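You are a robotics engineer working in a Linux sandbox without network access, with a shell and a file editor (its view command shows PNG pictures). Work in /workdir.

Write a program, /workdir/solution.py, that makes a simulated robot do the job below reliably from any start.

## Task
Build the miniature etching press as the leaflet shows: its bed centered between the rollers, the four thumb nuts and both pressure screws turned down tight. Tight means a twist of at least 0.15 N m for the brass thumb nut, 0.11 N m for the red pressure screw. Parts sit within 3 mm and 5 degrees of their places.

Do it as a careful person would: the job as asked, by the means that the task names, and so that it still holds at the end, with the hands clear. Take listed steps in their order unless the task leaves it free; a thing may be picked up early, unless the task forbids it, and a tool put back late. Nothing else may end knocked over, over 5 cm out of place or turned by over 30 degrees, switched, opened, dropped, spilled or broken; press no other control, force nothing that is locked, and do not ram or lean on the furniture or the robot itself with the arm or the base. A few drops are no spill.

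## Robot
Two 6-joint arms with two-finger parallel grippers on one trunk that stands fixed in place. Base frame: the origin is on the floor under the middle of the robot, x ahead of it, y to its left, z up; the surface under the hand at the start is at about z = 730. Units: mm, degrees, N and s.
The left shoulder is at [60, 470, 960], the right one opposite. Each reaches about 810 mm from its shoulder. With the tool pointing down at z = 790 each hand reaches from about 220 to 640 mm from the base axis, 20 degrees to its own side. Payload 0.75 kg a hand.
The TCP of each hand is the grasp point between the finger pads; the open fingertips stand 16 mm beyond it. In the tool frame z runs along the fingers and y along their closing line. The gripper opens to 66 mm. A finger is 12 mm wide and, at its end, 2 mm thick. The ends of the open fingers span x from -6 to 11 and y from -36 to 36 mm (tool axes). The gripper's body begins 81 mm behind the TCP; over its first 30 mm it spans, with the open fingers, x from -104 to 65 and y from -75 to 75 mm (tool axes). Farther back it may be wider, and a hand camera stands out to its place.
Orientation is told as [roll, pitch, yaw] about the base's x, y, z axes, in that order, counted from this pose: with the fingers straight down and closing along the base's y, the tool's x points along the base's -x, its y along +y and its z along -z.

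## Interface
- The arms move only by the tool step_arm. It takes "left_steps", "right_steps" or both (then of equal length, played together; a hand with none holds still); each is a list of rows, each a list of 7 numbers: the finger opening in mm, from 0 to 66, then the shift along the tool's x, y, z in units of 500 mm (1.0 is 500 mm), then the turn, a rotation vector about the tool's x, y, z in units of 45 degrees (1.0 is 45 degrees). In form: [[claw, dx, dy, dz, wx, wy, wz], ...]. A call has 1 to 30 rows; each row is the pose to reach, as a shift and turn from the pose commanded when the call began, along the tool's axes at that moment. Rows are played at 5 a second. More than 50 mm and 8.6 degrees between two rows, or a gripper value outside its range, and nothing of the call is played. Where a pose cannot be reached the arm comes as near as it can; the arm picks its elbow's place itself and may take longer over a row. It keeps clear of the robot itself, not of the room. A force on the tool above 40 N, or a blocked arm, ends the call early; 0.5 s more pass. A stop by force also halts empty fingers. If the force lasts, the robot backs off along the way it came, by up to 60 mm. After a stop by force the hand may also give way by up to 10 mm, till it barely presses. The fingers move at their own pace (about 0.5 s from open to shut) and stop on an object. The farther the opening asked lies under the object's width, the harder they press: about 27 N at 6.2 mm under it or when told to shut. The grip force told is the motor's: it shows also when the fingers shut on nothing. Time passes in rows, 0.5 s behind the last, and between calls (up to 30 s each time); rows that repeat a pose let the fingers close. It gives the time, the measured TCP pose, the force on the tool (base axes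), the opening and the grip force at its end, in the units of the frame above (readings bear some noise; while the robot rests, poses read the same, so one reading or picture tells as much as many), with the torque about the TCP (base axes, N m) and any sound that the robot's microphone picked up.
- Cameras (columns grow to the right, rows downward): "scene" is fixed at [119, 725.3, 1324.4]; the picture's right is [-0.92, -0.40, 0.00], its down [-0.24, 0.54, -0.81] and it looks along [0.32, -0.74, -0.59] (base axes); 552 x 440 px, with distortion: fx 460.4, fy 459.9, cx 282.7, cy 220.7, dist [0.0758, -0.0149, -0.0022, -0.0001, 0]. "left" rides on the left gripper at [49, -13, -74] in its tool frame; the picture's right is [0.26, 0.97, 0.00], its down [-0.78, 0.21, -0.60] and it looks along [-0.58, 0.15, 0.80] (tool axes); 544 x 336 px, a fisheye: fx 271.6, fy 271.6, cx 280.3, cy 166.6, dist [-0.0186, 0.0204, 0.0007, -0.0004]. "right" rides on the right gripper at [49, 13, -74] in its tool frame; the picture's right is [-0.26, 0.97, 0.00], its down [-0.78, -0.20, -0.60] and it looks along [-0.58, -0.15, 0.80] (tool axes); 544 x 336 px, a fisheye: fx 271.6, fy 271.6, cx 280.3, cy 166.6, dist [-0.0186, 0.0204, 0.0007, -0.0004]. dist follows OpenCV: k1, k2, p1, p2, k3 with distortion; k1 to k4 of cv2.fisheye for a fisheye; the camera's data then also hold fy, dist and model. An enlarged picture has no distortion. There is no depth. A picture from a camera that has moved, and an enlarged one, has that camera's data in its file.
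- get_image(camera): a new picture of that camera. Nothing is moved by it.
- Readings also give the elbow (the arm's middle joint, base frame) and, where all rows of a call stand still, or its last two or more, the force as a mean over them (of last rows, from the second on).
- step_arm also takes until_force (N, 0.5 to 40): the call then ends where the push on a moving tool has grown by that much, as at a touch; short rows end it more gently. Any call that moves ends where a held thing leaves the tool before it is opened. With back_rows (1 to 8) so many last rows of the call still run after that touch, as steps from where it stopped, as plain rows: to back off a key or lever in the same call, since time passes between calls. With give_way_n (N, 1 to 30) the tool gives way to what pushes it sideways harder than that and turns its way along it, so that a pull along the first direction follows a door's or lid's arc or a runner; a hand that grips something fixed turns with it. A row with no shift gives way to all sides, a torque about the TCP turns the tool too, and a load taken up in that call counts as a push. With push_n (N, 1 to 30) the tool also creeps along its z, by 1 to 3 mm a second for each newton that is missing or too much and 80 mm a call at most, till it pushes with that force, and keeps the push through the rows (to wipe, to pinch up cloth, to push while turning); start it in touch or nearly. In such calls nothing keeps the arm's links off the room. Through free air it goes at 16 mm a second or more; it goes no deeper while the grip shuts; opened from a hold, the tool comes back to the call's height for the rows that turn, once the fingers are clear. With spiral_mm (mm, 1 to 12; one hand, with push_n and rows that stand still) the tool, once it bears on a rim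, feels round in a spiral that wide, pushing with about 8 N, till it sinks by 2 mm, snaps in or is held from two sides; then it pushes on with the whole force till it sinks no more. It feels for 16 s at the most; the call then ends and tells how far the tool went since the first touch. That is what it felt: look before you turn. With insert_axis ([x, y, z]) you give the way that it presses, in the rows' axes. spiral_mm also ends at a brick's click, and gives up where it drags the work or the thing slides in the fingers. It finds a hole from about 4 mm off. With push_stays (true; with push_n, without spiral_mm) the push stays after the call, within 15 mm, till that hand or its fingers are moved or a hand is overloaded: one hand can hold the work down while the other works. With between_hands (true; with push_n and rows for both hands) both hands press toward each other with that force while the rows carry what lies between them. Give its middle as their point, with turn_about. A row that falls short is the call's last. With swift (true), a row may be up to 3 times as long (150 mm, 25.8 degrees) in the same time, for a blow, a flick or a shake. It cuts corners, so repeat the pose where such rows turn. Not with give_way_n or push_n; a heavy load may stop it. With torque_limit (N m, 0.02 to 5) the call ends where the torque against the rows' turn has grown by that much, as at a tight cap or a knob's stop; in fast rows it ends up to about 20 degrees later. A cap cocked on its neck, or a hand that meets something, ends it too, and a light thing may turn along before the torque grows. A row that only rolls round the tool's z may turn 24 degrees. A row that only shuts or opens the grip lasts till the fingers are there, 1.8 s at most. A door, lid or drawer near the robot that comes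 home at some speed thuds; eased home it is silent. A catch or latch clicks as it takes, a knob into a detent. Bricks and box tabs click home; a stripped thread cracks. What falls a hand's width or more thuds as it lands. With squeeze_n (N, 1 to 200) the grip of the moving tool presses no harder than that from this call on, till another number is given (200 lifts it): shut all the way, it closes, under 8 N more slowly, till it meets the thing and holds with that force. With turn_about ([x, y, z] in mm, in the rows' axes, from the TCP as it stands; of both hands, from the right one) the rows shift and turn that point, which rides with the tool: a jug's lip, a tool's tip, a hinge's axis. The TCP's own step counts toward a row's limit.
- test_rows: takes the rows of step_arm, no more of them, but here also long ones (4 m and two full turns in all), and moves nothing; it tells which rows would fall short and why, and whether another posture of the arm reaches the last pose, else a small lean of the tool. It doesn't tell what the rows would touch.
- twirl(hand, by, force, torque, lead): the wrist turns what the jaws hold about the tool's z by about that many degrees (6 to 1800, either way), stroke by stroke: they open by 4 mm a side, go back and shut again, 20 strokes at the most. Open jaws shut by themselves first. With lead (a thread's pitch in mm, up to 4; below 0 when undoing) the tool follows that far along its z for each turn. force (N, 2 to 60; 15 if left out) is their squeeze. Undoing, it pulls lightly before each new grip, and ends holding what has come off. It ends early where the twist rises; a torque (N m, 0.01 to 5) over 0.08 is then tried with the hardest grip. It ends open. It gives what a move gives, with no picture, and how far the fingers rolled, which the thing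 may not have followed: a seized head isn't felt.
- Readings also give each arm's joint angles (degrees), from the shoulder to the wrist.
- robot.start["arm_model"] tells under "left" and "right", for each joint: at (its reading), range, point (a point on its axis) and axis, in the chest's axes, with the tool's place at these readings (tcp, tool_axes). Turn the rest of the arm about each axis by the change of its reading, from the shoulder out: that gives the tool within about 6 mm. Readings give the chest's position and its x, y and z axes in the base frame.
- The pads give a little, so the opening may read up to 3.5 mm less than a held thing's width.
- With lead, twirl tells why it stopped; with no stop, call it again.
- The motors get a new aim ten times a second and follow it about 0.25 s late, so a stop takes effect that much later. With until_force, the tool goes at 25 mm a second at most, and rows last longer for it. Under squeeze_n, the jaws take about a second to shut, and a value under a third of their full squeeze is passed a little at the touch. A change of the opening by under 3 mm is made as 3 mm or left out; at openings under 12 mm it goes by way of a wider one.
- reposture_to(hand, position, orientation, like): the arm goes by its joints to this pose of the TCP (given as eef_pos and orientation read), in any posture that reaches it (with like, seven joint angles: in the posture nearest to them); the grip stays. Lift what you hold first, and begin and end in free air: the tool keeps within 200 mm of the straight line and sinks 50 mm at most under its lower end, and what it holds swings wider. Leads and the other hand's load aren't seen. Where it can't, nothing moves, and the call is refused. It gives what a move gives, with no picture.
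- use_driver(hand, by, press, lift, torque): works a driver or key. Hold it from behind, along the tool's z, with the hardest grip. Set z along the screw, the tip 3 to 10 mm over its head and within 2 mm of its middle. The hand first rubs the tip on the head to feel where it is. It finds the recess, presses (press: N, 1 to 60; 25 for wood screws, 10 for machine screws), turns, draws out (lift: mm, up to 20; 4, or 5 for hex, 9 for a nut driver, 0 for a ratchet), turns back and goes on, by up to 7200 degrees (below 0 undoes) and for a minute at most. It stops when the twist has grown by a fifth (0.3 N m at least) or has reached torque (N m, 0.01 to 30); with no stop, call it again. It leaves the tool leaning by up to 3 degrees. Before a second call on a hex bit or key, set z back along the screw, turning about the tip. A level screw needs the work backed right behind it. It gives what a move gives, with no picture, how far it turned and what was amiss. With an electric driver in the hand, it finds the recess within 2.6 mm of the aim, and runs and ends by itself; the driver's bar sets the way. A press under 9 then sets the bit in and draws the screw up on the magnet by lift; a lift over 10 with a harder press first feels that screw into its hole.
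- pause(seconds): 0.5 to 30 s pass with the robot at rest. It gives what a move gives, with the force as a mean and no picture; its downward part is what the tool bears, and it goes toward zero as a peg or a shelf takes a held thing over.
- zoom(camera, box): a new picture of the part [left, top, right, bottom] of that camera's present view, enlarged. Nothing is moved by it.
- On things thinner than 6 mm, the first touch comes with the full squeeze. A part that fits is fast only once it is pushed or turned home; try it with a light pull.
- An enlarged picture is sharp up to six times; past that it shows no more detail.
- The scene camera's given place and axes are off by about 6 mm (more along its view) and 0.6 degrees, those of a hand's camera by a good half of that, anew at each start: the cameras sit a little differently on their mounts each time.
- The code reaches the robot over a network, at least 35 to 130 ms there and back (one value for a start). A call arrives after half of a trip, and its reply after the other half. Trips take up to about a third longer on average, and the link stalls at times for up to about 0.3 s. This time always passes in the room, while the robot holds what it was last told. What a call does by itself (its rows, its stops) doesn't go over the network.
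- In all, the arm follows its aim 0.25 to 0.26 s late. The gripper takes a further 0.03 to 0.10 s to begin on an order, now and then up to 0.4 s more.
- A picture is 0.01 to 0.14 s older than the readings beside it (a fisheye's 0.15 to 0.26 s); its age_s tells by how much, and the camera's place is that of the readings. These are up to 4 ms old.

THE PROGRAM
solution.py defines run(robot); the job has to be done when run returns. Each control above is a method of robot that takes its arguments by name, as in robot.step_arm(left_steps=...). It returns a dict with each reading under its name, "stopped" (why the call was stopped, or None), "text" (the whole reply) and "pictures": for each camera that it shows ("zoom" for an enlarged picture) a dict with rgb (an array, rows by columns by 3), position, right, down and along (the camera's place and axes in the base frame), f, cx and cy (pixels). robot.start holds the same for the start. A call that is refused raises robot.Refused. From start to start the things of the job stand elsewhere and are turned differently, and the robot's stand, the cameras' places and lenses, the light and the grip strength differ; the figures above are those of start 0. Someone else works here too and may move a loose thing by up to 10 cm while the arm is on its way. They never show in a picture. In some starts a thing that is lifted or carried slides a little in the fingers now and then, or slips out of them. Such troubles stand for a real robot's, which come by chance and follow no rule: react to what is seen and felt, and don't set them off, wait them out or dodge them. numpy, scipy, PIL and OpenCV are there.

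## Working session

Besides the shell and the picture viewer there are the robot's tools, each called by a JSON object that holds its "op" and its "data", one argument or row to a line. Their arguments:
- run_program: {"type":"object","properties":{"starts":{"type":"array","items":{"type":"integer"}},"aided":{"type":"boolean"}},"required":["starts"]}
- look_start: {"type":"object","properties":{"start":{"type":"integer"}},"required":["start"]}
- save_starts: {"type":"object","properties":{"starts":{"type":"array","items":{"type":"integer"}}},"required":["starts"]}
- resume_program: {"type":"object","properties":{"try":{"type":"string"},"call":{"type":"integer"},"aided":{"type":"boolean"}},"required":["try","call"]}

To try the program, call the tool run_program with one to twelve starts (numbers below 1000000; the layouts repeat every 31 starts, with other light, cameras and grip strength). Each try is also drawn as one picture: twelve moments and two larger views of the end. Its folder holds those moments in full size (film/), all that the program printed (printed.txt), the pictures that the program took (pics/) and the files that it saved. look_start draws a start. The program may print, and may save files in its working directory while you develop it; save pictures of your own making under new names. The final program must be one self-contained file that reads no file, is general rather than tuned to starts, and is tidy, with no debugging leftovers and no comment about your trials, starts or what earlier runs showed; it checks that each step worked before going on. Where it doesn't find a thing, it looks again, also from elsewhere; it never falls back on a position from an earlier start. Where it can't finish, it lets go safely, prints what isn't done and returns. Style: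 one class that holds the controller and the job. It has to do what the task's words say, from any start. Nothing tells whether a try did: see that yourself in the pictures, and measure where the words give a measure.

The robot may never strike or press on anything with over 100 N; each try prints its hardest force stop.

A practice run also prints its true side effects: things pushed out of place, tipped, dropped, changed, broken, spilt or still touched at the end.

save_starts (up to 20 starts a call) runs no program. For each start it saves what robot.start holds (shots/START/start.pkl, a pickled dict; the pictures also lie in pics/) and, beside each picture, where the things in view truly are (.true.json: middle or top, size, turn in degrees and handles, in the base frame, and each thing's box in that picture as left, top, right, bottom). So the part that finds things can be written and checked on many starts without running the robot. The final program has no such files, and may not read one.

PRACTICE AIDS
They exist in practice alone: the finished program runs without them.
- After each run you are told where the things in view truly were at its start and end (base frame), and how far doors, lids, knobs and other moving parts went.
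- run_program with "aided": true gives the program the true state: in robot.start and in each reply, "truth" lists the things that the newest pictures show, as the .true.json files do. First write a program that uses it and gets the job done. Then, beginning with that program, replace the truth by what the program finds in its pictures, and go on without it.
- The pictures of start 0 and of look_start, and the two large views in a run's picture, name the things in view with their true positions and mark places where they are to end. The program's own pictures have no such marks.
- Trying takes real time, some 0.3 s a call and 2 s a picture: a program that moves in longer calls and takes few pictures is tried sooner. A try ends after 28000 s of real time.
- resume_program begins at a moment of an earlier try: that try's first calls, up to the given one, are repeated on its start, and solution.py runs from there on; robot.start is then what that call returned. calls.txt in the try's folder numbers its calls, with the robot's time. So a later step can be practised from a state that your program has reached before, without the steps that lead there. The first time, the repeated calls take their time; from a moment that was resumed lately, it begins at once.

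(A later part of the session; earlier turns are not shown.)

```bash
cd /workdir; cat src/c_vis.py
```

```text
# ---------------------------------------------------------------- pictures (points are in the camera's axes)

def make_view(picture):
    told = shift(*picture['position'])
    told[:3, :3] = Rotation.from_matrix(np.array([picture[k] for k in ('right', 'down', 'along')]).T).as_matrix()
    rgb = np.ascontiguousarray(picture['rgb'])
    r, g, b = np.moveaxis(np.log(cv2.GaussianBlur(rgb.astype(np.float32), (0, 0), .8) + 14), 2, 0)
    return Record(rgb=rgb, told=told, size=np.array(rgb.shape[1::-1]), tone=np.dstack([(r + g + b) / 3, 1.2 * (r - g), .9 * (b - g)]),
                  f=np.array([picture['f'], picture.get('fy', picture['f'])]), centre=np.array([picture['cx'], picture['cy']]),
                  fisheye=np.r_[picture['dist'][::-1], 1] if picture.get('model') == 'fisheye' else None, responses={})


def project(view, points):
    p = np.atleast_2d(points)
    if view.fisheye is None:
        return p[:, :2] / np.maximum(p[:, 2:], 1.) * view.f + view.centre
    r = np.hypot(p[:, 0], p[:, 1]) + 1e-9
    t = np.arctan2(r, p[:, 2])
    return p[:, :2] * (t * np.polyval(view.fisheye, t * t) / r)[:, None] * view.f + view.centre


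def rays(view, pixels):
    xy = (np.atleast_2d(pixels) - view.centre) / view.f
    if view.fisheye is None:
        return unit(np.c_[xy, np.ones(len(xy))])
    t = bent = np.linalg.norm(xy, axis=1, keepdims=True) + 1e-9
    for _ in range(5):
        t = bent / np.polyval(view.fisheye, t * t)
    return np.c_[xy / bent * np.sin(t), np.cos(t)]


def inside(view, pixels, margin=3):
    return ((pixels >= margin) & (pixels <= view.size - 1 - margin)).all(-1)


def visible(view, shape, pose, blockers, spacing=6.):
    """The edge points that the picture should show, their directions, and what share they are of the unhindered view."""
    eye = inv(pose)[:3, 3]
    step = float(2 ** (np.round(2 * np.log2(spacing * norm(pose[:3, 3]) / view.f[0])) / 2))
    points, ways = edges(shape, step, eye)
    facing = (np.abs((ways * unit(eye - points)).sum(1)) < .97) & ~hides(shape, points, eye, -.12)
    seen = apply(pose, points)
    keep = facing & inside(view, project(view, seen)) & (seen[:, 2] > 15)
    for other, place, grow in blockers:
        back = inv(place)
        keep[keep] = ~hides(other, apply(back, seen[keep]), back[:3, 3], grow)
    return points[keep], ways[keep], keep.sum() / (facing.sum() + 1)


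def normals_at(view, pose, points, ways):
    pixels = project(view, apply(pose, points))
    along = unit(project(view, apply(pose, points + .2 * ways)) - pixels)
    return pixels, np.c_[-along[:, 1], along[:, 0]]


def match(view, pixels, normals, reach):
    """For each edge point: how far along its normal the likeliest colour step lies, and how clear that step is."""
    offsets = np.arange(-np.ceil(reach) - 2, np.ceil(reach) + 2.1)
    profile = 0
    for side in (-1.5, 0, 1.5):
        at = (pixels[:, None] + normals[:, None] * offsets[:, None] + side * normals[:, None, ::-1] * [1, -1]).astype(np.float32)
        profile = profile + cv2.remap(view.tone, at[..., 0], at[..., 1], cv2.INTER_LINEAR, borderMode=cv2.BORDER_REPLICATE) / 3
    slope = np.linalg.norm(profile[:, 2:] - profile[:, :-2], axis=2) / 2
    left, mid, right = slope[:, :-2], slope[:, 1:-1], slope[:, 2:]
    peak = (mid >= left) & (mid > right) & (mid > .012)
    offset = np.where(peak, offsets[2:-2] + .5 * (left - right) / np.minimum(left - 2 * mid + right, -1e-9), 0)
    trust = peak * np.minimum(mid / .07, 1) * (1 + np.minimum(mid, .3))
    best = np.argmax(trust / (1 + (offset / (.4 * reach)) ** 2), axis=1)
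    return offset[np.arange(len(best)), best], trust[np.arange(len(best)), best]


def stiffness(slack, pose=np.eye(4)):
    """The weight of a prior, in the axes of a thing at pose, that is off by slack (shifts, then turns) in outer axes."""
    axes = np.kron(np.eye(2), pose[:3, :3])
    return axes.T @ np.diag(1 / np.array(slack, float) ** 2) @ axes


def fit(view, shape, pose, blockers, stiff, reaches, prior=None):
    """Refines a pose on the picture's edges, looking as many pixels to either side as reaches gives for each round."""
    prior, information = pose if prior is None else prior, stiff
    for turn, reach in enumerate(reaches):
        if turn % 2 == 0:
            points, ways, whole = visible(view, shape, pose, blockers)
        if len(points) < 12:
            return Record(pose=pose, score=0., points=points, whole=whole, information=information)
        pixels, normals = normals_at(view, pose, points, ways)
        offset, trust = match(view, pixels, normals, reach)
        goal = (pixels * normals).sum(1) + offset
        for _ in range(3):
            place, *nudged = ((project(view, apply(pose @ n, points)) * normals).sum(1) for n in [np.eye(4), *NUDGES])
            jacobian = (np.array(nudged) - place).T / .01
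            weight = .3 * trust / (1 + ((goal - place) / (.35 * reach)) ** 2) ** 2 * (2 / reach) ** 2
            information = jacobian.T @ (weight[:, None] * jacobian) + stiff
            pull = jacobian.T @ (weight * (goal - place)) - stiff @ untwist(inv(prior) @ pose)
            pose = pose @ twist(np.linalg.solve(information, pull))
    offset, trust = match(view, *normals_at(view, pose, points, ways), 3)
    score = float(np.mean(np.minimum(trust * 2, 1) * np.exp(-(offset / 2) ** 2)))
    return Record(pose=pose, score=score, points=points, whole=whole, information=information)


def polish(view, shape, found, blockers, stiff):
    """Tries to better a middling fit of a large thing by starting anew from poses around it."""
    for _ in range(3):
        if found.score > .8 or not len(found.points):
            break
        centre = shift(*found.points.mean(0))
        starts = [found.pose @ centre @ twist(sign * row) @ inv(centre) for row in np.diag([3, 3, 3, 1.5, 1.5, 1.5]) for sign in (-1, 1)]
        best = max((fit(view, shape, pose, blockers, stiff, (12, 8, 5, 3, 2, 2)) for pose in starts), key=lambda other: other.score)
        if best.score < found.score + .02:
            break
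        found = best
    return found


def responses(view, blur):
    """For eight edge directions: how near each pixel lies to such an edge."""
    if blur not in view.responses:
        gx, gy = (cv2.Sobel(view.tone, cv2.CV_32F, *d, scale=1 / 8) for d in ((1, 0), (0, 1)))
        xx, xy, yy = (gx * gx).sum(2), (gx * gy).sum(2), (gy * gy).sum(2)
        power = xx + yy + 1e-9
        strength = np.clip((np.sqrt(power) - .012) / .05, 0, 1)
        maps = []
        for k in range(8):
            c, s = np.cos(k * np.pi / 8), np.sin(k * np.pi / 8)
            layer = (strength * ((c * c * xx + 2 * c * s * xy + s * s * yy) / power) ** 6).astype(np.float32)
            maps.append(cv2.GaussianBlur(cv2.dilate(layer, np.ones((blur | 1,) * 2, np.uint8)), (0, 0), .6 * blur))
        view.responses[blur] = np.array(maps)
    return view.responses[blur]


def search(view, shape, poses, blockers, radius, blur=5, keep=3):
    """The best of the poses, each shifted across the line of sight by up to radius pixels."""
    maps = np.pad(responses(view, blur), ((0, 0), (radius, radius), (radius, radius)))
    stride = max(1, blur * 3 // 4)
    grid = np.arange(-(radius // stride), radius // stride + 1) * stride
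    found = []
    for pose in poses:
        points, ways, _ = visible(view, shape, pose, blockers, spacing=10.)
        if len(points) < 10:
            continue
        pixels, normals = normals_at(view, pose, points, ways)
        way = np.round(np.arctan2(normals[:, 1], normals[:, 0]) * 8 / np.pi).astype(int) % 8
        u, v = (np.round(pixels).astype(int) + radius).T
        score = maps[way[:, None, None], v[:, None, None] + grid[:, None], u[:, None, None] + grid].mean(0)
        dv, du = np.unravel_index(score.argmax(), score.shape)
        a, b = rays(view, [pixels.mean(0), pixels.mean(0) + [grid[du], grid[dv]]])
        found.append((score.max(), shift(*(b - a) * np.linalg.norm(apply(pose, points), axis=1).mean()) @ pose))
    return [pose for _, pose in sorted(found, key=lambda f: -f[0])[:keep]]


def colours(view, table):
    """A mask for each colour of the job, told from the table's own colour in this camera."""
    red, blue = view.tone[..., 1] - table[0], view.tone[..., 2] - table[1]
    glare = (view.tone[..., 0] > 5.25) & (red > .06) & (red < .3) & (blue < 0)
    return {'table': (np.hypot(red, blue) < .065) & (view.tone[..., 0] > 3.9),
            'blue': (red < -.12) & (blue > .1),
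            'brass': (blue < -.17) & (blue < -.85 * red) | glare,
            'wood': (red > .17) & (blue < -.3 * red) & (blue > -.85 * red) | glare,
            'orange': (red > .33) & (red < .85) & (blue > -.4 * red),
            'red': (red > .75) & (blue > -.3 * red),
            'grey': (np.hypot(red - .11, blue - .07) < .075) & (red + blue > .08)}


def share_on(mask, view, pose, points):
    """The share of a shape's points that fall on the mask."""
    u, v = np.clip(project(view, apply(pose, points)).round(), 0, view.size - 1).astype(int).T
    return mask[v, u].sum() / (len(points) + 1e-9)


def ground_points(view, camera, height=TABLE):
    """Where each pixel's ray meets the level at that height."""
    v, u = np.mgrid[:view.size[1], :view.size[0]]
    ways = rays(view, np.c_[u.ravel(), v.ravel()]) @ camera[:3, :3].T
    points = camera[:3, 3] + ways * ((height - camera[2, 3]) / np.minimum(ways[:, 2:], -.05))
    return points.reshape(*u.shape, 3)


def silhouette(view, shape, pose):
    mask = np.zeros(view.size[::-1], np.uint8)
    for corners in shape.hulls:
        points = apply(pose, corners)
        if points[:, 2].min() > 5:
            cv2.fillConvexPoly(mask, cv2.convexHull(project(view, points).round().astype(np.int32)), 1)
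    return mask > 0


def grown(mask, pixels):
    return cv2.dilate(mask.astype(np.uint8), cv2.getStructuringElement(cv2.MORPH_ELLIPSE, (2 * pixels + 1,) * 2)) > 0
```

```bash
cd /workdir; cat src/d_core.py src/g_job.py
```

```text
# ---------------------------------------------------------------- the robot and the job

EYES = {'left': twist([48.8, -13.3, -73.8, -31.1, -24., 72.45]), 'right': twist([48.5, 11.7, -74.4, -25.6, -33.4, 100.8])}
DROOP = np.array([0, .5, .3, 0, .6, 0])
REACH, EASY = 594., 574.
CLEAR = TABLE + 150.
TOW_END = 312.
CELL, MAP_CORNER, MAP_SIZE = 4., np.array([120., -600.]), (180, 300)


def cells_of(points):
    return ((points[..., :2] - MAP_CORNER) / CELL).astype(int)


class PressBuilder:
    """The controller for both arms, and the job."""

    def __init__(self, robot):
        self.robot, self.reading = robot, robot.start
        self.left, self.right = self.arms = [
            Record(name=name, side=side, slots=slots, eye=EYES[name], opening=66., held=None, grip=None,
                   span=0., goal=None, droop=DROOP, command=None, lens=make_view(robot.start['pictures'][name]), table=None)
            for name, side, slots in (('left', 1, slice(0, 6)), ('right', -1, slice(6, 12)))]
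        # What the joints' readings are off by, for both arms, then the frame's x, y and turn.
        self.belief = np.zeros(15)
        self.doubt = np.diag(np.r_[[2, 2, 2, 3.5, 3.5, 3.5] * 2, 50, 50, 20] ** 2)
        self.things, self.frame, self.middle, self.last_places = [], None, None, {}
        self.bare = np.zeros(MAP_SIZE, bool)

    # ------------------------------------------------------------ readings and motion

    def call(self, control, **arguments):
        reply = getattr(self.robot, control)(**arguments)
        if 'left_eef_pos' in reply:
            for arm in self.arms:
                key = arm.name + '_joint angles'
                moved = np.abs(np.subtract(reply[key], self.reading[key])).max()
                self.doubt[arm.slots, arm.slots] += np.eye(6) * min(.002 * moved, .1)
            self.reading = reply
        return reply

    def read_joints(self, arm):
        pose = shift(*self.reading[arm.name + '_eef_pos'])
        pose[:3, :3] = Rotation.from_euler('xyz', self.reading[arm.name + '_orientation'], degrees=True).as_matrix()
        return inverse(arm.side, pose @ DOWN)

    def tool(self, arm):
        """Where the tool truly is."""
        return forward(arm.side, self.read_joints(arm) + self.belief[arm.slots])

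    def camera(self, arm):
        return self.tool(arm) @ arm.eye

    def width(self, arm):
        return self.reading[arm.name + '_gripper_width']

    def reaches(self, arm, pose, limit=REACH):
        joints = inverse(arm.side, pose) - self.belief[arm.slots]
        return norm(wrist(arm.side, pose)) < limit and (joints > JOINT_LOW).all() and (joints < JOINT_HIGH).all()

    def drawn_in(self, arm, pose):
        """The pose, moved level toward the shoulder as far as it takes to be in reach."""
        x, y, z = wrist(arm.side, pose)
        over = np.hypot(x, y) - np.sqrt((REACH + 2) ** 2 - z * z)
        return shift(*unit([-x, -y]) * max(over, 0)) @ pose

    def aim(self, arm, pose):
        """The command that brings the tool to this true pose."""
        return forward(arm.side, inverse(arm.side, pose) - self.belief[arm.slots] - arm.droop)

    def learn_droop(self, arm, share=1.):
        arm.droop = arm.droop + share * (self.read_joints(arm) - inverse(arm.side, arm.command) - arm.droop)

    def follow(self, arm, command, reply):
        """Keeps track of the command; after a move that ended early the robot holds the pose that it has reached."""
        arm.command, shortfalls = command, re.findall(r'short by ([\d.]+) mm', reply['text'])
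        if reply['stopped'] or shortfalls and float(shortfalls[-1]) > 8:
            arm.command, arm.droop = forward(arm.side, self.read_joints(arm) - DROOP), DROOP
        if reply['stopped'] or shortfalls:
            raise RuntimeError(reply['stopped'] or 'a pose was out of reach')

    def play(self, arm, commands, **options):
        """Sends one row for each command."""
        for first in range(0, len(commands), 20):
            chunk = commands[first:first + 20]
            rows = [[float(arm.opening), *(untwist(inv(arm.command) @ c) / [500, 500, 500, 45, 45, 45]).tolist()] for c in chunk]
            self.follow(arm, chunk[-1], self.call('step_arm', **{arm.name + '_steps': rows}, **options))

    def glide(self, arm, poses, pace=12., rest=1, **options):
        """Moves along straight lines through true poses, by `pace` mm a row."""
        commands = [arm.command]
        for goal in (self.aim(arm, pose) for pose in poses):
            start = commands[-1]
            way = untwist(inv(start) @ goal)
            count = int(max(norm(way[:3]) / pace, norm(way[3:]) / 6)) + 1
            commands += [blend(start, goal, (k + 1) / count) for k in range(count)]
        self.play(arm, commands[1:] + commands[-1:] * rest, **options)

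    def reposture(self, arm, pose):
        """Goes to a true pose by the joints; this also makes the commanded pose known again."""
        command = self.aim(arm, pose)
        reply = self.call('reposture_to', hand=arm.name, position=command[:3, 3].tolist(),
                          orientation=Rotation.from_matrix((command @ DOWN)[:3, :3]).as_euler('xyz', degrees=True).tolist(),
                          like=np.insert(inverse(arm.side, command), 2, 0).tolist())
        self.follow(arm, command, reply)

    def lowest(self, arm, pose):
        points = np.r_[hand_shape(66).corners, apply(arm.grip, arm.held.kind.shape.corners) if arm.held else np.zeros((0, 3))]
        return apply(pose, points)[:, 2].min()

    def travel(self, arm, pose):
        other = self.right if arm is self.left else self.left
        if self.tool(other)[1, 3] * other.side < 380:
            self.park(other)
        self.swing(arm, pose)

    def swing(self, arm, pose, level=CLEAR):
        """Goes up, across and down to a pose."""
        arm.droop = DROOP
        ends = [self.tool(arm), pose]
        for extra in range(0, 100, 10):
            start, goal = (self.drawn_in(arm, shift(z=max(0, level + extra - self.lowest(arm, p))) @ p) for p in ends)
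            way = np.linspace(inverse(arm.side, start), inverse(arm.side, goal), 9)
            if min(self.lowest(arm, forward(arm.side, q)) for q in way) > level - 8:
                break
        if start[2, 3] > ends[0][2, 3] + 8:
            self.glide(arm, [self.drawn_in(arm, placed(ends[0], [*ends[0][:2, 3], start[2, 3]]))], 30, 0)
        self.reposture(arm, goal)
        self.glide(arm, [pose], 25)

    def park(self, arm):
        self.swing(arm, shift(330, 450 * arm.side, TABLE + 230) @ DOWN)

    def set_opening(self, arm, opening, **options):
        arm.opening = opening
        self.play(arm, [arm.command], **options)

    def hop(self, arm, pose, rise=30., share=1.):
        """Comes down on a pose from above, always the same way, so that the joints' friction repeats and can be learnt."""
        out = unit([*wrist(arm.side, pose)[:2], 0])
        above = self.drawn_in(arm, shift(z=rise) @ pose)
        aside = shift(*(15 * UP + 8 * np.cross(UP, out) - 12 * out)) @ above
        if not self.is_free(arm, aside, self.width(arm), arm.held):
            aside = shift(z=15) @ above
        self.glide(arm, [above, self.drawn_in(arm, aside), above, pose], 8)
        self.learn_droop(arm, share)

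    def sink(self, arm, depth, press=5.):
        """Goes straight down by depth, asking for at most `press` mm more; returns how far short it stays."""
        level, asked, short = self.tool(arm)[2, 3] - depth, 0., depth
        while short > .6 and asked < depth + press - .5 and asked - (depth - short) < press + 2:
            step = min(max(short, 1.5), depth + press - asked, 15)
            count = int(step / 3) + 1
            self.play(arm, [shift(z=-step * (k + 1) / count) @ arm.command for k in range(count)])
            asked, short = asked + step, self.tool(arm)[2, 3] - level
        return short

    def rise(self, arm, height):
        self.glide(arm, [self.drawn_in(arm, shift(z=height) @ self.tool(arm))], 10, 0)

    # ------------------------------------------------------------ the job

    def recover(self, arm):
        """Gets a hand up and clear after something went wrong; it keeps only a part that it still holds."""
        if arm.held and not self.holds(arm):
            arm.held.pose = self.tool(arm) @ arm.grip
            self.forget(arm.held)
            arm.held = None
        if not arm.held and arm.opening < self.width(arm) + 3:
            self.set_opening(arm, min(self.width(arm) + 8, 66))
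        self.rise(arm, max(CLEAR - self.lowest(arm, self.tool(arm)), 0))

    def persist(self, step, *arguments, tries=5):
        """Does a step, anew from a safe state whenever it goes wrong."""
        for attempt in range(tries):
            try:
                for arm in self.arms if attempt else ():
                    self.recover(arm)
                return step(*arguments)
            except (RuntimeError, self.robot.Refused) as error:
                print('once more:', error)
                trouble = error
        raise RuntimeError(trouble)

    def place_frame(self):
        """Brings the frame to where both hands reach it with the fingers straight down."""
        self.bring_frame(0, self.nearest_x())
        self.bring_frame(1, self.station(self.frame.pose)[1])
```

```bash
cd /workdir; cat src/e_look.py
```

```text
    # ------------------------------------------------------------ looking

    def zoom(self, arm, point, radius):
        """An enlarged picture of what lies within radius of a point given in the camera's axes."""
        u, v = project(arm.lens, point)[0]
        half = np.clip(272 * radius / norm(point), 36, 166)
        u, v = np.clip(u, half, 543 - half), np.clip(v, half, 335 - half)
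        box = [int(u - half), int(v - half), int(u + half), int(v + half)]
        return make_view(self.call('zoom', camera=arm.name, box=box)['pictures']['zoom'])

    def zoom_on(self, arm, thing, doubt):
        return self.zoom(arm, apply(inv(self.camera(arm)), thing.pose[:3, 3]), 1.1 * thing.kind.shape.radius + doubt + 4)

    def calibrate_eye(self, arm):
        """Finds how the camera sits on the hand from the fingers in its picture."""
        self.set_opening(arm, 30)
        fingers, nominal = tip_shape(self.width(arm)), inv(EYES[arm.name])
        view = self.zoom(arm, nominal[:3, 3], 45)
        best = max((fit(view, fingers, pose, (), stiffness((5, 5, 5, .35, .35, .35)), (20, 16, 12, 8, 5, 3, 2, 2), nominal)
                    for pose in search(view, fingers, [nominal @ shift(z=z) for z in (-5, 0, 5)], (), 70, blur=8)),
                   key=lambda found: found.score)
        if best.score > .7:
            arm.eye = inv(best.pose)
        self.set_opening(arm, 66)
        return best.score > .7

    def vantage(self, arm, point, distance, turn=0., lean=0.):
        """A tool pose that shows the point between the open fingers, leaning out as far as the reach asks."""
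        across = np.cross(np.subtract(point, shoulder(arm.side)), UP)
        for more in range(0, 80, 3):
            pose = twist([0, 0, 0, *unit(across) * (lean + more)]) @ rot('z', turn) @ DOWN
            pose = placed(pose, point - pose[:3, :3] @ (arm.eye[:3, 3] + distance * unit([-.4, 0, 1])))
            if norm(wrist(arm.side, pose)) < REACH - 10:
                break
        return pose

    def blockers(self, arm, thing):
        """What may hide a thing from the camera, in the camera's axes."""
        back = inv(self.camera(arm))
        found = [(finger_shape(self.width(arm)), inv(arm.eye), .8)]
        for other in self.things:
            if other is arm.held and other is not thing:
                found.append((other.kind.shape, inv(arm.eye) @ arm.grip, .5))
            elif other is not thing and other.pose is not None and (
                    thing.pose is None or norm(other.pose[:3, 3] - thing.pose[:3, 3]) < 200):
                found.append((other.kind.shape, back @ other.pose, .3))
        return found

    def recognise(self, arm, view, thing, poses, doubt, tilt=2.):
        """The best fit of a thing near one of the poses, which may be off by doubt mm, and how well the colours agree."""
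        shape, back, blockers = thing.kind.shape, inv(self.camera(arm)), self.blockers(arm, thing)
        poses = [back @ pose for pose in poses]
        scale = view.f[0] / norm(poses[0][:3, 3])
        wide = doubt > 2 and (len(poses) > 1 or doubt * scale > 12)
        if wide:
            poses = search(view, shape, poses, blockers, int(min(doubt * scale, 200)) + 4, keep=min(len(poses), 5))
        slack = (10, 10, 2 * tilt, tilt, tilt, 15) if doubt > 2 else (doubt, doubt, doubt / 2, tilt, tilt, tilt)
        fits = [fit(view, shape, pose, blockers, stiffness(slack, inv(back) @ pose),
                    (16, 12, 8, 5, 3, 2, 2, 2) if wide else (8, 5, 3, 2, 2, 2)) for pose in poses]
        found = max(fits, key=lambda found: found.score * min(len(found.points) / 40, 1), default=Record(score=0., good=False))
        if fits and thing is self.frame:
            found = polish(view, shape, found, blockers, stiffness((10, 10, 4, 2, 2, 4), inv(back) @ found.pose))
        if fits:
            masks = colours(view, arm.table)
            found.tint, found.bare = (share_on(mask, view, found.pose, found.points)
                                      for mask in (grown(masks[thing.kind.colour], 4), ~grown(~masks['table'], 3)))
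            found.good = found.score > thing.kind.merit - .05 and found.tint >= thing.kind.tint and found.bare < .25 and len(found.points) > 25
        return found

    def absorb(self, arm, found, thing):
        """Corrects the belief about the joints by a fit of a thing whose height and tilt are known."""
        sight = unit(inv(found.pose)[:3, 3]) * norm(found.pose[:3, 3]) * .004
        noise = np.linalg.inv(found.information) + np.diag([.15] * 3 + [.1 if thing is self.frame else 1.5] * 3) ** 2
        noise[:3, :3] += np.outer(sight, sight)
        whiten, root = np.linalg.cholesky(np.linalg.inv(noise)).T, np.linalg.cholesky(self.doubt)
        joints, known = self.read_joints(arm), placed(thing.pose, [0, 0, thing.pose[2, 3]])
        seen = self.camera(arm) @ found.pose
        turn = untwist(seen @ inv(known))[5]

        def unpack(x):
            belief = self.belief + root @ x[:15]
            if thing is self.frame:
                return belief, shift(*belief[12:14], TABLE) @ rot('z', belief[14])
            return belief, shift(*(seen[:2, 3] + x[15:17])) @ rot('z', turn + x[17]) @ known

        def misfit(x):
            belief, pose = unpack(x)
            camera = forward(arm.side, joints + belief[arm.slots]) @ arm.eye
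            return np.r_[whiten @ untwist(inv(camera @ found.pose) @ pose), x[:15], x[15:] / 100]

        solved = least_squares(misfit, np.zeros(18), method='lm')
        self.belief, thing.pose = unpack(solved.x)
        self.doubt = root @ np.linalg.inv(solved.jac.T @ solved.jac)[:15, :15] @ root.T
        self.settle()
        return 2 * solved.cost

    def settle(self):
        """Moves the frame to where it is believed to be, and with it and the roller rest what rides on them."""
        self.frame.pose = shift(*self.belief[12:14], TABLE) @ rot('z', self.belief[14])
        for thing in self.things:
            if thing.host:
                thing.pose = thing.host.pose @ thing.seat

    def loosen_frame(self, mm, degrees):
        self.doubt[12:, 12:] += np.diag([mm, mm, degrees]) ** 2

    def see_frame(self, arm, doubt=10., turns=(0,), tilt=2.):
        view = self.zoom(arm, apply(inv(self.camera(arm)) @ self.frame.pose, [0, 0, 45]), 105 + doubt)
        found = self.recognise(arm, view, self.frame, [self.frame.pose @ rot('z', t) for t in turns], doubt, tilt)
        if found.score > .6:
            self.absorb(arm, found, self.frame)
        return found.score > .6

    def see(self, arm, thing, doubt=10.):
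        """Finds a thing again near where it is believed to rest."""
        if thing is self.frame:
            self.loosen_frame(.5, .3)
            return self.see_frame(arm, doubt)
        if thing.host:
            return self.see(arm, thing.host, doubt) and self.see_seated(arm, thing, 1.)
        found = self.recognise(arm, self.zoom_on(arm, thing, doubt), thing, [thing.pose], max(doubt, 3))
        if found.good:
            self.absorb(arm, found, thing)
        return found.good

    def see_seated(self, arm, thing, doubt):
        found = self.recognise(arm, self.zoom_on(arm, thing, doubt), thing, [thing.pose], doubt, doubt / 2)
        if found.good and thing.host is self.frame:
            thing.pose = self.camera(arm) @ found.pose
            thing.seat = inv(self.frame.pose) @ thing.pose
        return found.good

    def see_held(self, arm, doubt=1.):
        """Measures how the held part sits in the fingers."""
        shape, back, arm.held.pose = arm.held.kind.shape, inv(arm.eye), self.tool(arm) @ arm.grip
        view = self.zoom(arm, apply(back, arm.grip[:3, 3]), 1.1 * shape.radius + 6)
        blockers, stiff = self.blockers(arm, arm.held), stiffness((3, .7, 3, 2, 8, 3), arm.grip)
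        starts = [back @ arm.grip]
        if doubt > 1:
            turned = [back @ shift(z=16) @ rot('y', a) @ shift(z=-16) @ arm.grip for a in range(-20, 21, 5)]
            starts += search(view, shape, turned, blockers, int(doubt * view.f[0] / 105), keep=3)
        found = max((fit(view, shape, pose, blockers, stiff, (12, 8, 5, 3, 2, 2, 2, 2)) for pose in starts),
                    key=lambda found: found.score)
        self.trace_held(arm, view, found)
        if found.score > .5:
            arm.grip = nearest_alike(arm.held.kind, arm.eye @ found.pose, arm.grip)
        return found.score > .5

    def overview(self, arm):
        """A whole picture, where each of its pixels meets the table's level, and which of them do so nearby."""
        view, camera = make_view(self.call('get_image', camera=arm.name)['pictures'][arm.name]), self.camera(arm)
        ground = ground_points(view, camera)
        cells = cells_of(ground)
        return view, ground, ((cells > 0) & (cells < MAP_SIZE)).all(2) & (np.linalg.norm(ground - camera[:3, 3], axis=2) < 620)

    def learn_table(self, arm):
        view, _, near = self.overview(arm)
        arm.table = np.median(view.tone[near & (view.tone[..., 0] > 4.5)][:, 1:], axis=0)

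    def patches(self, arm):
        """Patches of colour in a whole picture that no known thing explains, largest first."""
        (view, ground, near), camera = self.overview(arm), self.camera(arm)
        masks = colours(view, arm.table)
        self.bare[tuple(cells_of(ground[near & ~grown(~masks['table'], 1)]).T)] = True
        for thing in self.things:
            body = silhouette(view, thing.kind.shape, inv(camera) @ thing.pose) & near
            if thing is not self.frame and thing.host is not self.frame and body.sum() > 40 and masks['table'][body].mean() > .75:
                self.forget(thing)
        size = np.abs(np.cross(np.gradient(ground, axis=0), np.gradient(ground, axis=1))[..., 2])
        found = []
        covers = [(thing.kind, grown(silhouette(view, thing.kind.shape, inv(camera) @ thing.pose), 3)) for thing in self.things]
        for colour in sorted({kind.colour for kind in KINDS}):
            mask = masks[colour] & near
            for kind, cover in covers:
                if kind is not BLOCK or colour != SCREW.colour:
                    mask &= ~cover
            mask = cv2.morphologyEx(mask.astype(np.uint8), cv2.MORPH_OPEN, np.ones((2, 2), np.uint8)) > 0
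            count, labels = cv2.connectedComponents(grown(mask, 3).astype(np.uint8))
            for label in np.flatnonzero(np.bincount(labels[mask], size[mask], count) > 40):
                patch = (labels == label) & mask
                around = grown(patch, 7) & ~grown(patch, 4)
                if (masks['table'] | masks['wood'])[around].mean() > .4 and patch.sum() > 12:
                    ray = camera[:3, :3] @ rays(view, np.argwhere(patch).mean(0)[::-1])[0]
                    found.append(Record(colour=colour, area=size[patch].sum(), ray=ray,
                                        spot=camera[:3, 3] + ray * (TABLE + 10 - camera[2, 3]) / ray[2]))
        return sorted(found, key=lambda patch: -patch.area)

    def guesses(self, kind, patch, rest):
        """Poses in which a thing of that kind would make this patch of colour."""
        poses = []
        for turn in range(0, 360, 10 if kind.shape.radius < 60 else 5):
            pose = shift(z=TABLE) @ rot('z', turn) @ rest
            if poses and difference(kind, pose, poses[0])[1] < 2:
                break
            spot = apply(pose, kind.middle)
            poses.append(shift(*(patch.spot + patch.ray * (spot[2] - patch.spot[2]) / patch.ray[2] - spot)) @ pose)
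        return poses

    def identify(self, arm, patch, kinds):
        """Looks closely at a patch of colour and adds the thing that makes it, if it is of one of the kinds."""
        trials = [(kind, rest is kind.rests[0], self.guesses(kind, patch, rest)) for kind in kinds for rest in kind.rests
                  if kind.colour == patch.colour and kind.area[0] < patch.area < kind.area[1]]
        if not trials:
            return
        radius = max(kind.shape.radius * (1.7 if kind is WHEEL else 1.1) for kind, _, _ in trials)
        view = self.zoom(arm, apply(inv(self.camera(arm)), patch.spot), radius + 15)
        mask, results = colours(view, arm.table)[patch.colour], []
        for kind, usual, poses in trials:
            thing = a_thing(kind, poses[0])
            found = self.recognise(arm, view, thing, poses, 6 + .3 * kind.shape.radius)
            if found.score:
                body, seen = silhouette(view, kind.shape, found.pose), self.camera(arm) @ found.pose
                thing.pose = min(poses, key=lambda pose: norm(untwist(inv(pose) @ seen)[3:]) + abs(pose[2, 3] - seen[2, 3]))
                found.inside = (mask & body).sum() / ((mask & grown(body, 20)).sum() + 1)
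                results.append((found.good * found.score * found.inside * (1 if usual else .85), found, thing))
        if results:
            merit, found, thing = max(results, key=lambda result: result[0])
            self.trace(arm, view, found, thing, patch)
            if merit > thing.kind.merit and found.whole > .7 and len(found.points) > 40:
                self.admit(arm, found, thing)

    def admit(self, arm, found, thing):
        """Adds a new thing, unless a larger one stands in that place; smaller ones there were seen wrongly."""
        pose = placed(self.camera(arm) @ found.pose, [*(self.camera(arm) @ found.pose)[:2, 3], thing.pose[2, 3]])
        rivals = [other for other in self.things if other.host is not self.frame and {other.kind.name, thing.kind.name} != {SCREW.name, BLOCK.name}
                  and norm((other.pose - pose)[:3, 3]) < 200 and gap(thing.kind.shape, pose, other.kind.shape, other.pose, 1) < -2]
        if all(other.kind.shape.radius < thing.kind.shape.radius for other in rivals):
            for other in rivals:
                self.forget(other)
            self.absorb(arm, found, thing)
            self.things.append(thing)

    def find_rollers(self, arm, rest):
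        """Tries the rollers in each free cradle of their rest."""
        view = self.zoom_on(arm, rest, 10)
        for kind in WHEEL, ROLLER:
            things = [a_thing(kind, cradle, rest) for cradle in CRADLES if kind in self.missing() and not any(
                other.host is rest and other.seat[0, 3] == cradle[0, 3] for other in self.things)]
            fits = [(self.recognise(arm, view, thing, [thing.pose], 1.5, .5), thing) for thing in things]
            fits = [(found.score, thing) for found, thing in fits if found.good and (kind is ROLLER or found.tint > .25)]
            if fits:
                self.things.append(max(fits, key=lambda option: option[0])[1])
            elif things:
                self.last_places.setdefault(kind.name, rest.pose[:2, 3])
                return

    def forget(self, thing):
        gone = [other for other in self.things if other is thing or other.host is thing]
        self.last_places.update({other.kind.name: other.pose[:2, 3] for other in gone})
        self.things = [other for other in self.things if all(other is not one for one in gone)]

    def knows(self, thing):
        return any(other is thing for other in self.things)

    def missing(self):
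        return [kind for kind in KINDS if sum(thing.kind is kind for thing in self.things) < kind.count]

    def table_outline(self):
        """The corners of as much of the table's top as has been seen."""
        bare = cv2.morphologyEx(self.bare.astype(np.uint8), cv2.MORPH_CLOSE, np.ones((3, 3), np.uint8))
        cells = np.argwhere(cv2.morphologyEx(bare, cv2.MORPH_OPEN, np.ones((7, 7), np.uint8)))
        return cv2.convexHull((MAP_CORNER + CELL * (cells + .5)).astype(np.float32))

    def scan(self, arm):
        """Looks for the things that are missing in what the camera now shows."""
        patches, outline = self.patches(arm), self.table_outline()
        for patch in patches:
            if (patch.ray[2] < -.68 and cv2.pointPolygonTest(outline, patch.spot[:2].tolist(), True) > 4
                    and not any(norm(bridge.pose[:3, 3] - patch.spot) < 20 for bridge in self.loose(BRIDGE))):
                self.identify(arm, patch, [kind for kind in self.missing() if kind not in (WHEEL, ROLLER) or kind.name in self.last_places])
        for rest in self.loose(REST) if WHEEL in self.missing() or ROLLER in self.missing() else ():
            if inside(arm.lens, project(arm.lens, apply(inv(self.camera(arm)), rest.pose[:3, 3])), 50)[0] and self.see(arm, rest):
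                self.find_rollers(arm, rest)

    def loose(self, kind):
        return [thing for thing in self.things if thing.kind is kind and thing.host is not self.frame]

    def look_for(self, kind):
        """Looks round the place where a thing was last lost, then everywhere."""
        place = self.last_places.get(kind.name, self.middle)
        arm = self.left if place[1] > 0 else self.right
        for distance, turn in (260, 0), (340, -70), (340, 60):
            if kind in self.missing():
                self.travel(arm, self.vantage(arm, [*place, TABLE], distance, turn * arm.side, -15))
                self.scan(arm)
        if kind in self.missing():
            self.survey()

    def find_frame(self, arm):
        """Looks for the frame in a whole picture."""
        self.things = []
        for patch in self.patches(arm):
            if patch.colour == FRAME.colour and patch.area > FRAME.area[0] / 2:
                pose = self.guesses(FRAME, patch, FRAME.rests[0])[0]
                self.frame = a_thing(FRAME, pose)
                self.belief[12:] = *pose[:2, 3], 0
                self.loosen_frame(60, 30)
                if self.see_frame(arm, 50, range(-60, 61, 8), 8):
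                    self.things, self.middle = [self.frame], self.frame.pose[:2, 3]
                    return True
        self.frame = None
        return False

    def calibrate(self):
        """Finds the frame, and from it how far the readings of both arms are off."""
        for arm in self.arms:
            self.reposture(arm, shift(330, 400 * arm.side, TABLE + 270) @ rot('y', 15) @ DOWN)
        for arm in self.arms:
            self.calibrate_eye(arm)
            for x, y in (270, 70), (270, -20), (340, 150), (400, 40):
                self.travel(arm, shift(x, y * arm.side, TABLE + 260) @ rot('y', 10) @ DOWN)
                self.learn_table(arm)
                if self.see_frame(arm, 70, range(-12, 13, 6), 8) if self.frame else self.find_frame(arm):
                    break
            for turn, lean in (-70, 0), (35, 25), (-25, 0):
                self.travel(arm, self.vantage(arm, apply(self.frame.pose, [0, 0, 40]), 290, turn * arm.side, lean))
                self.see_frame(arm, 30, (-4, 0, 4), 4)

    def survey(self):
        """Looks over the table till every thing is found."""
        x0, y0 = self.middle
        for turn, distance in (0, 370), (-60, 300), (50, 300):
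            for arm in self.arms:
                for x, y in (-170, 30), (-130, 260), (90, 300), (90, 130):
                    if self.missing() or not turn:
                        self.travel(arm, self.vantage(arm, [x0 + x, y0 + y * arm.side, TABLE], distance, turn * arm.side, -15))
                        self.scan(arm)
            if not self.missing():
                return

    def trace(self, *args):
        pass

    def trace_held(self, *args):
        pass
```

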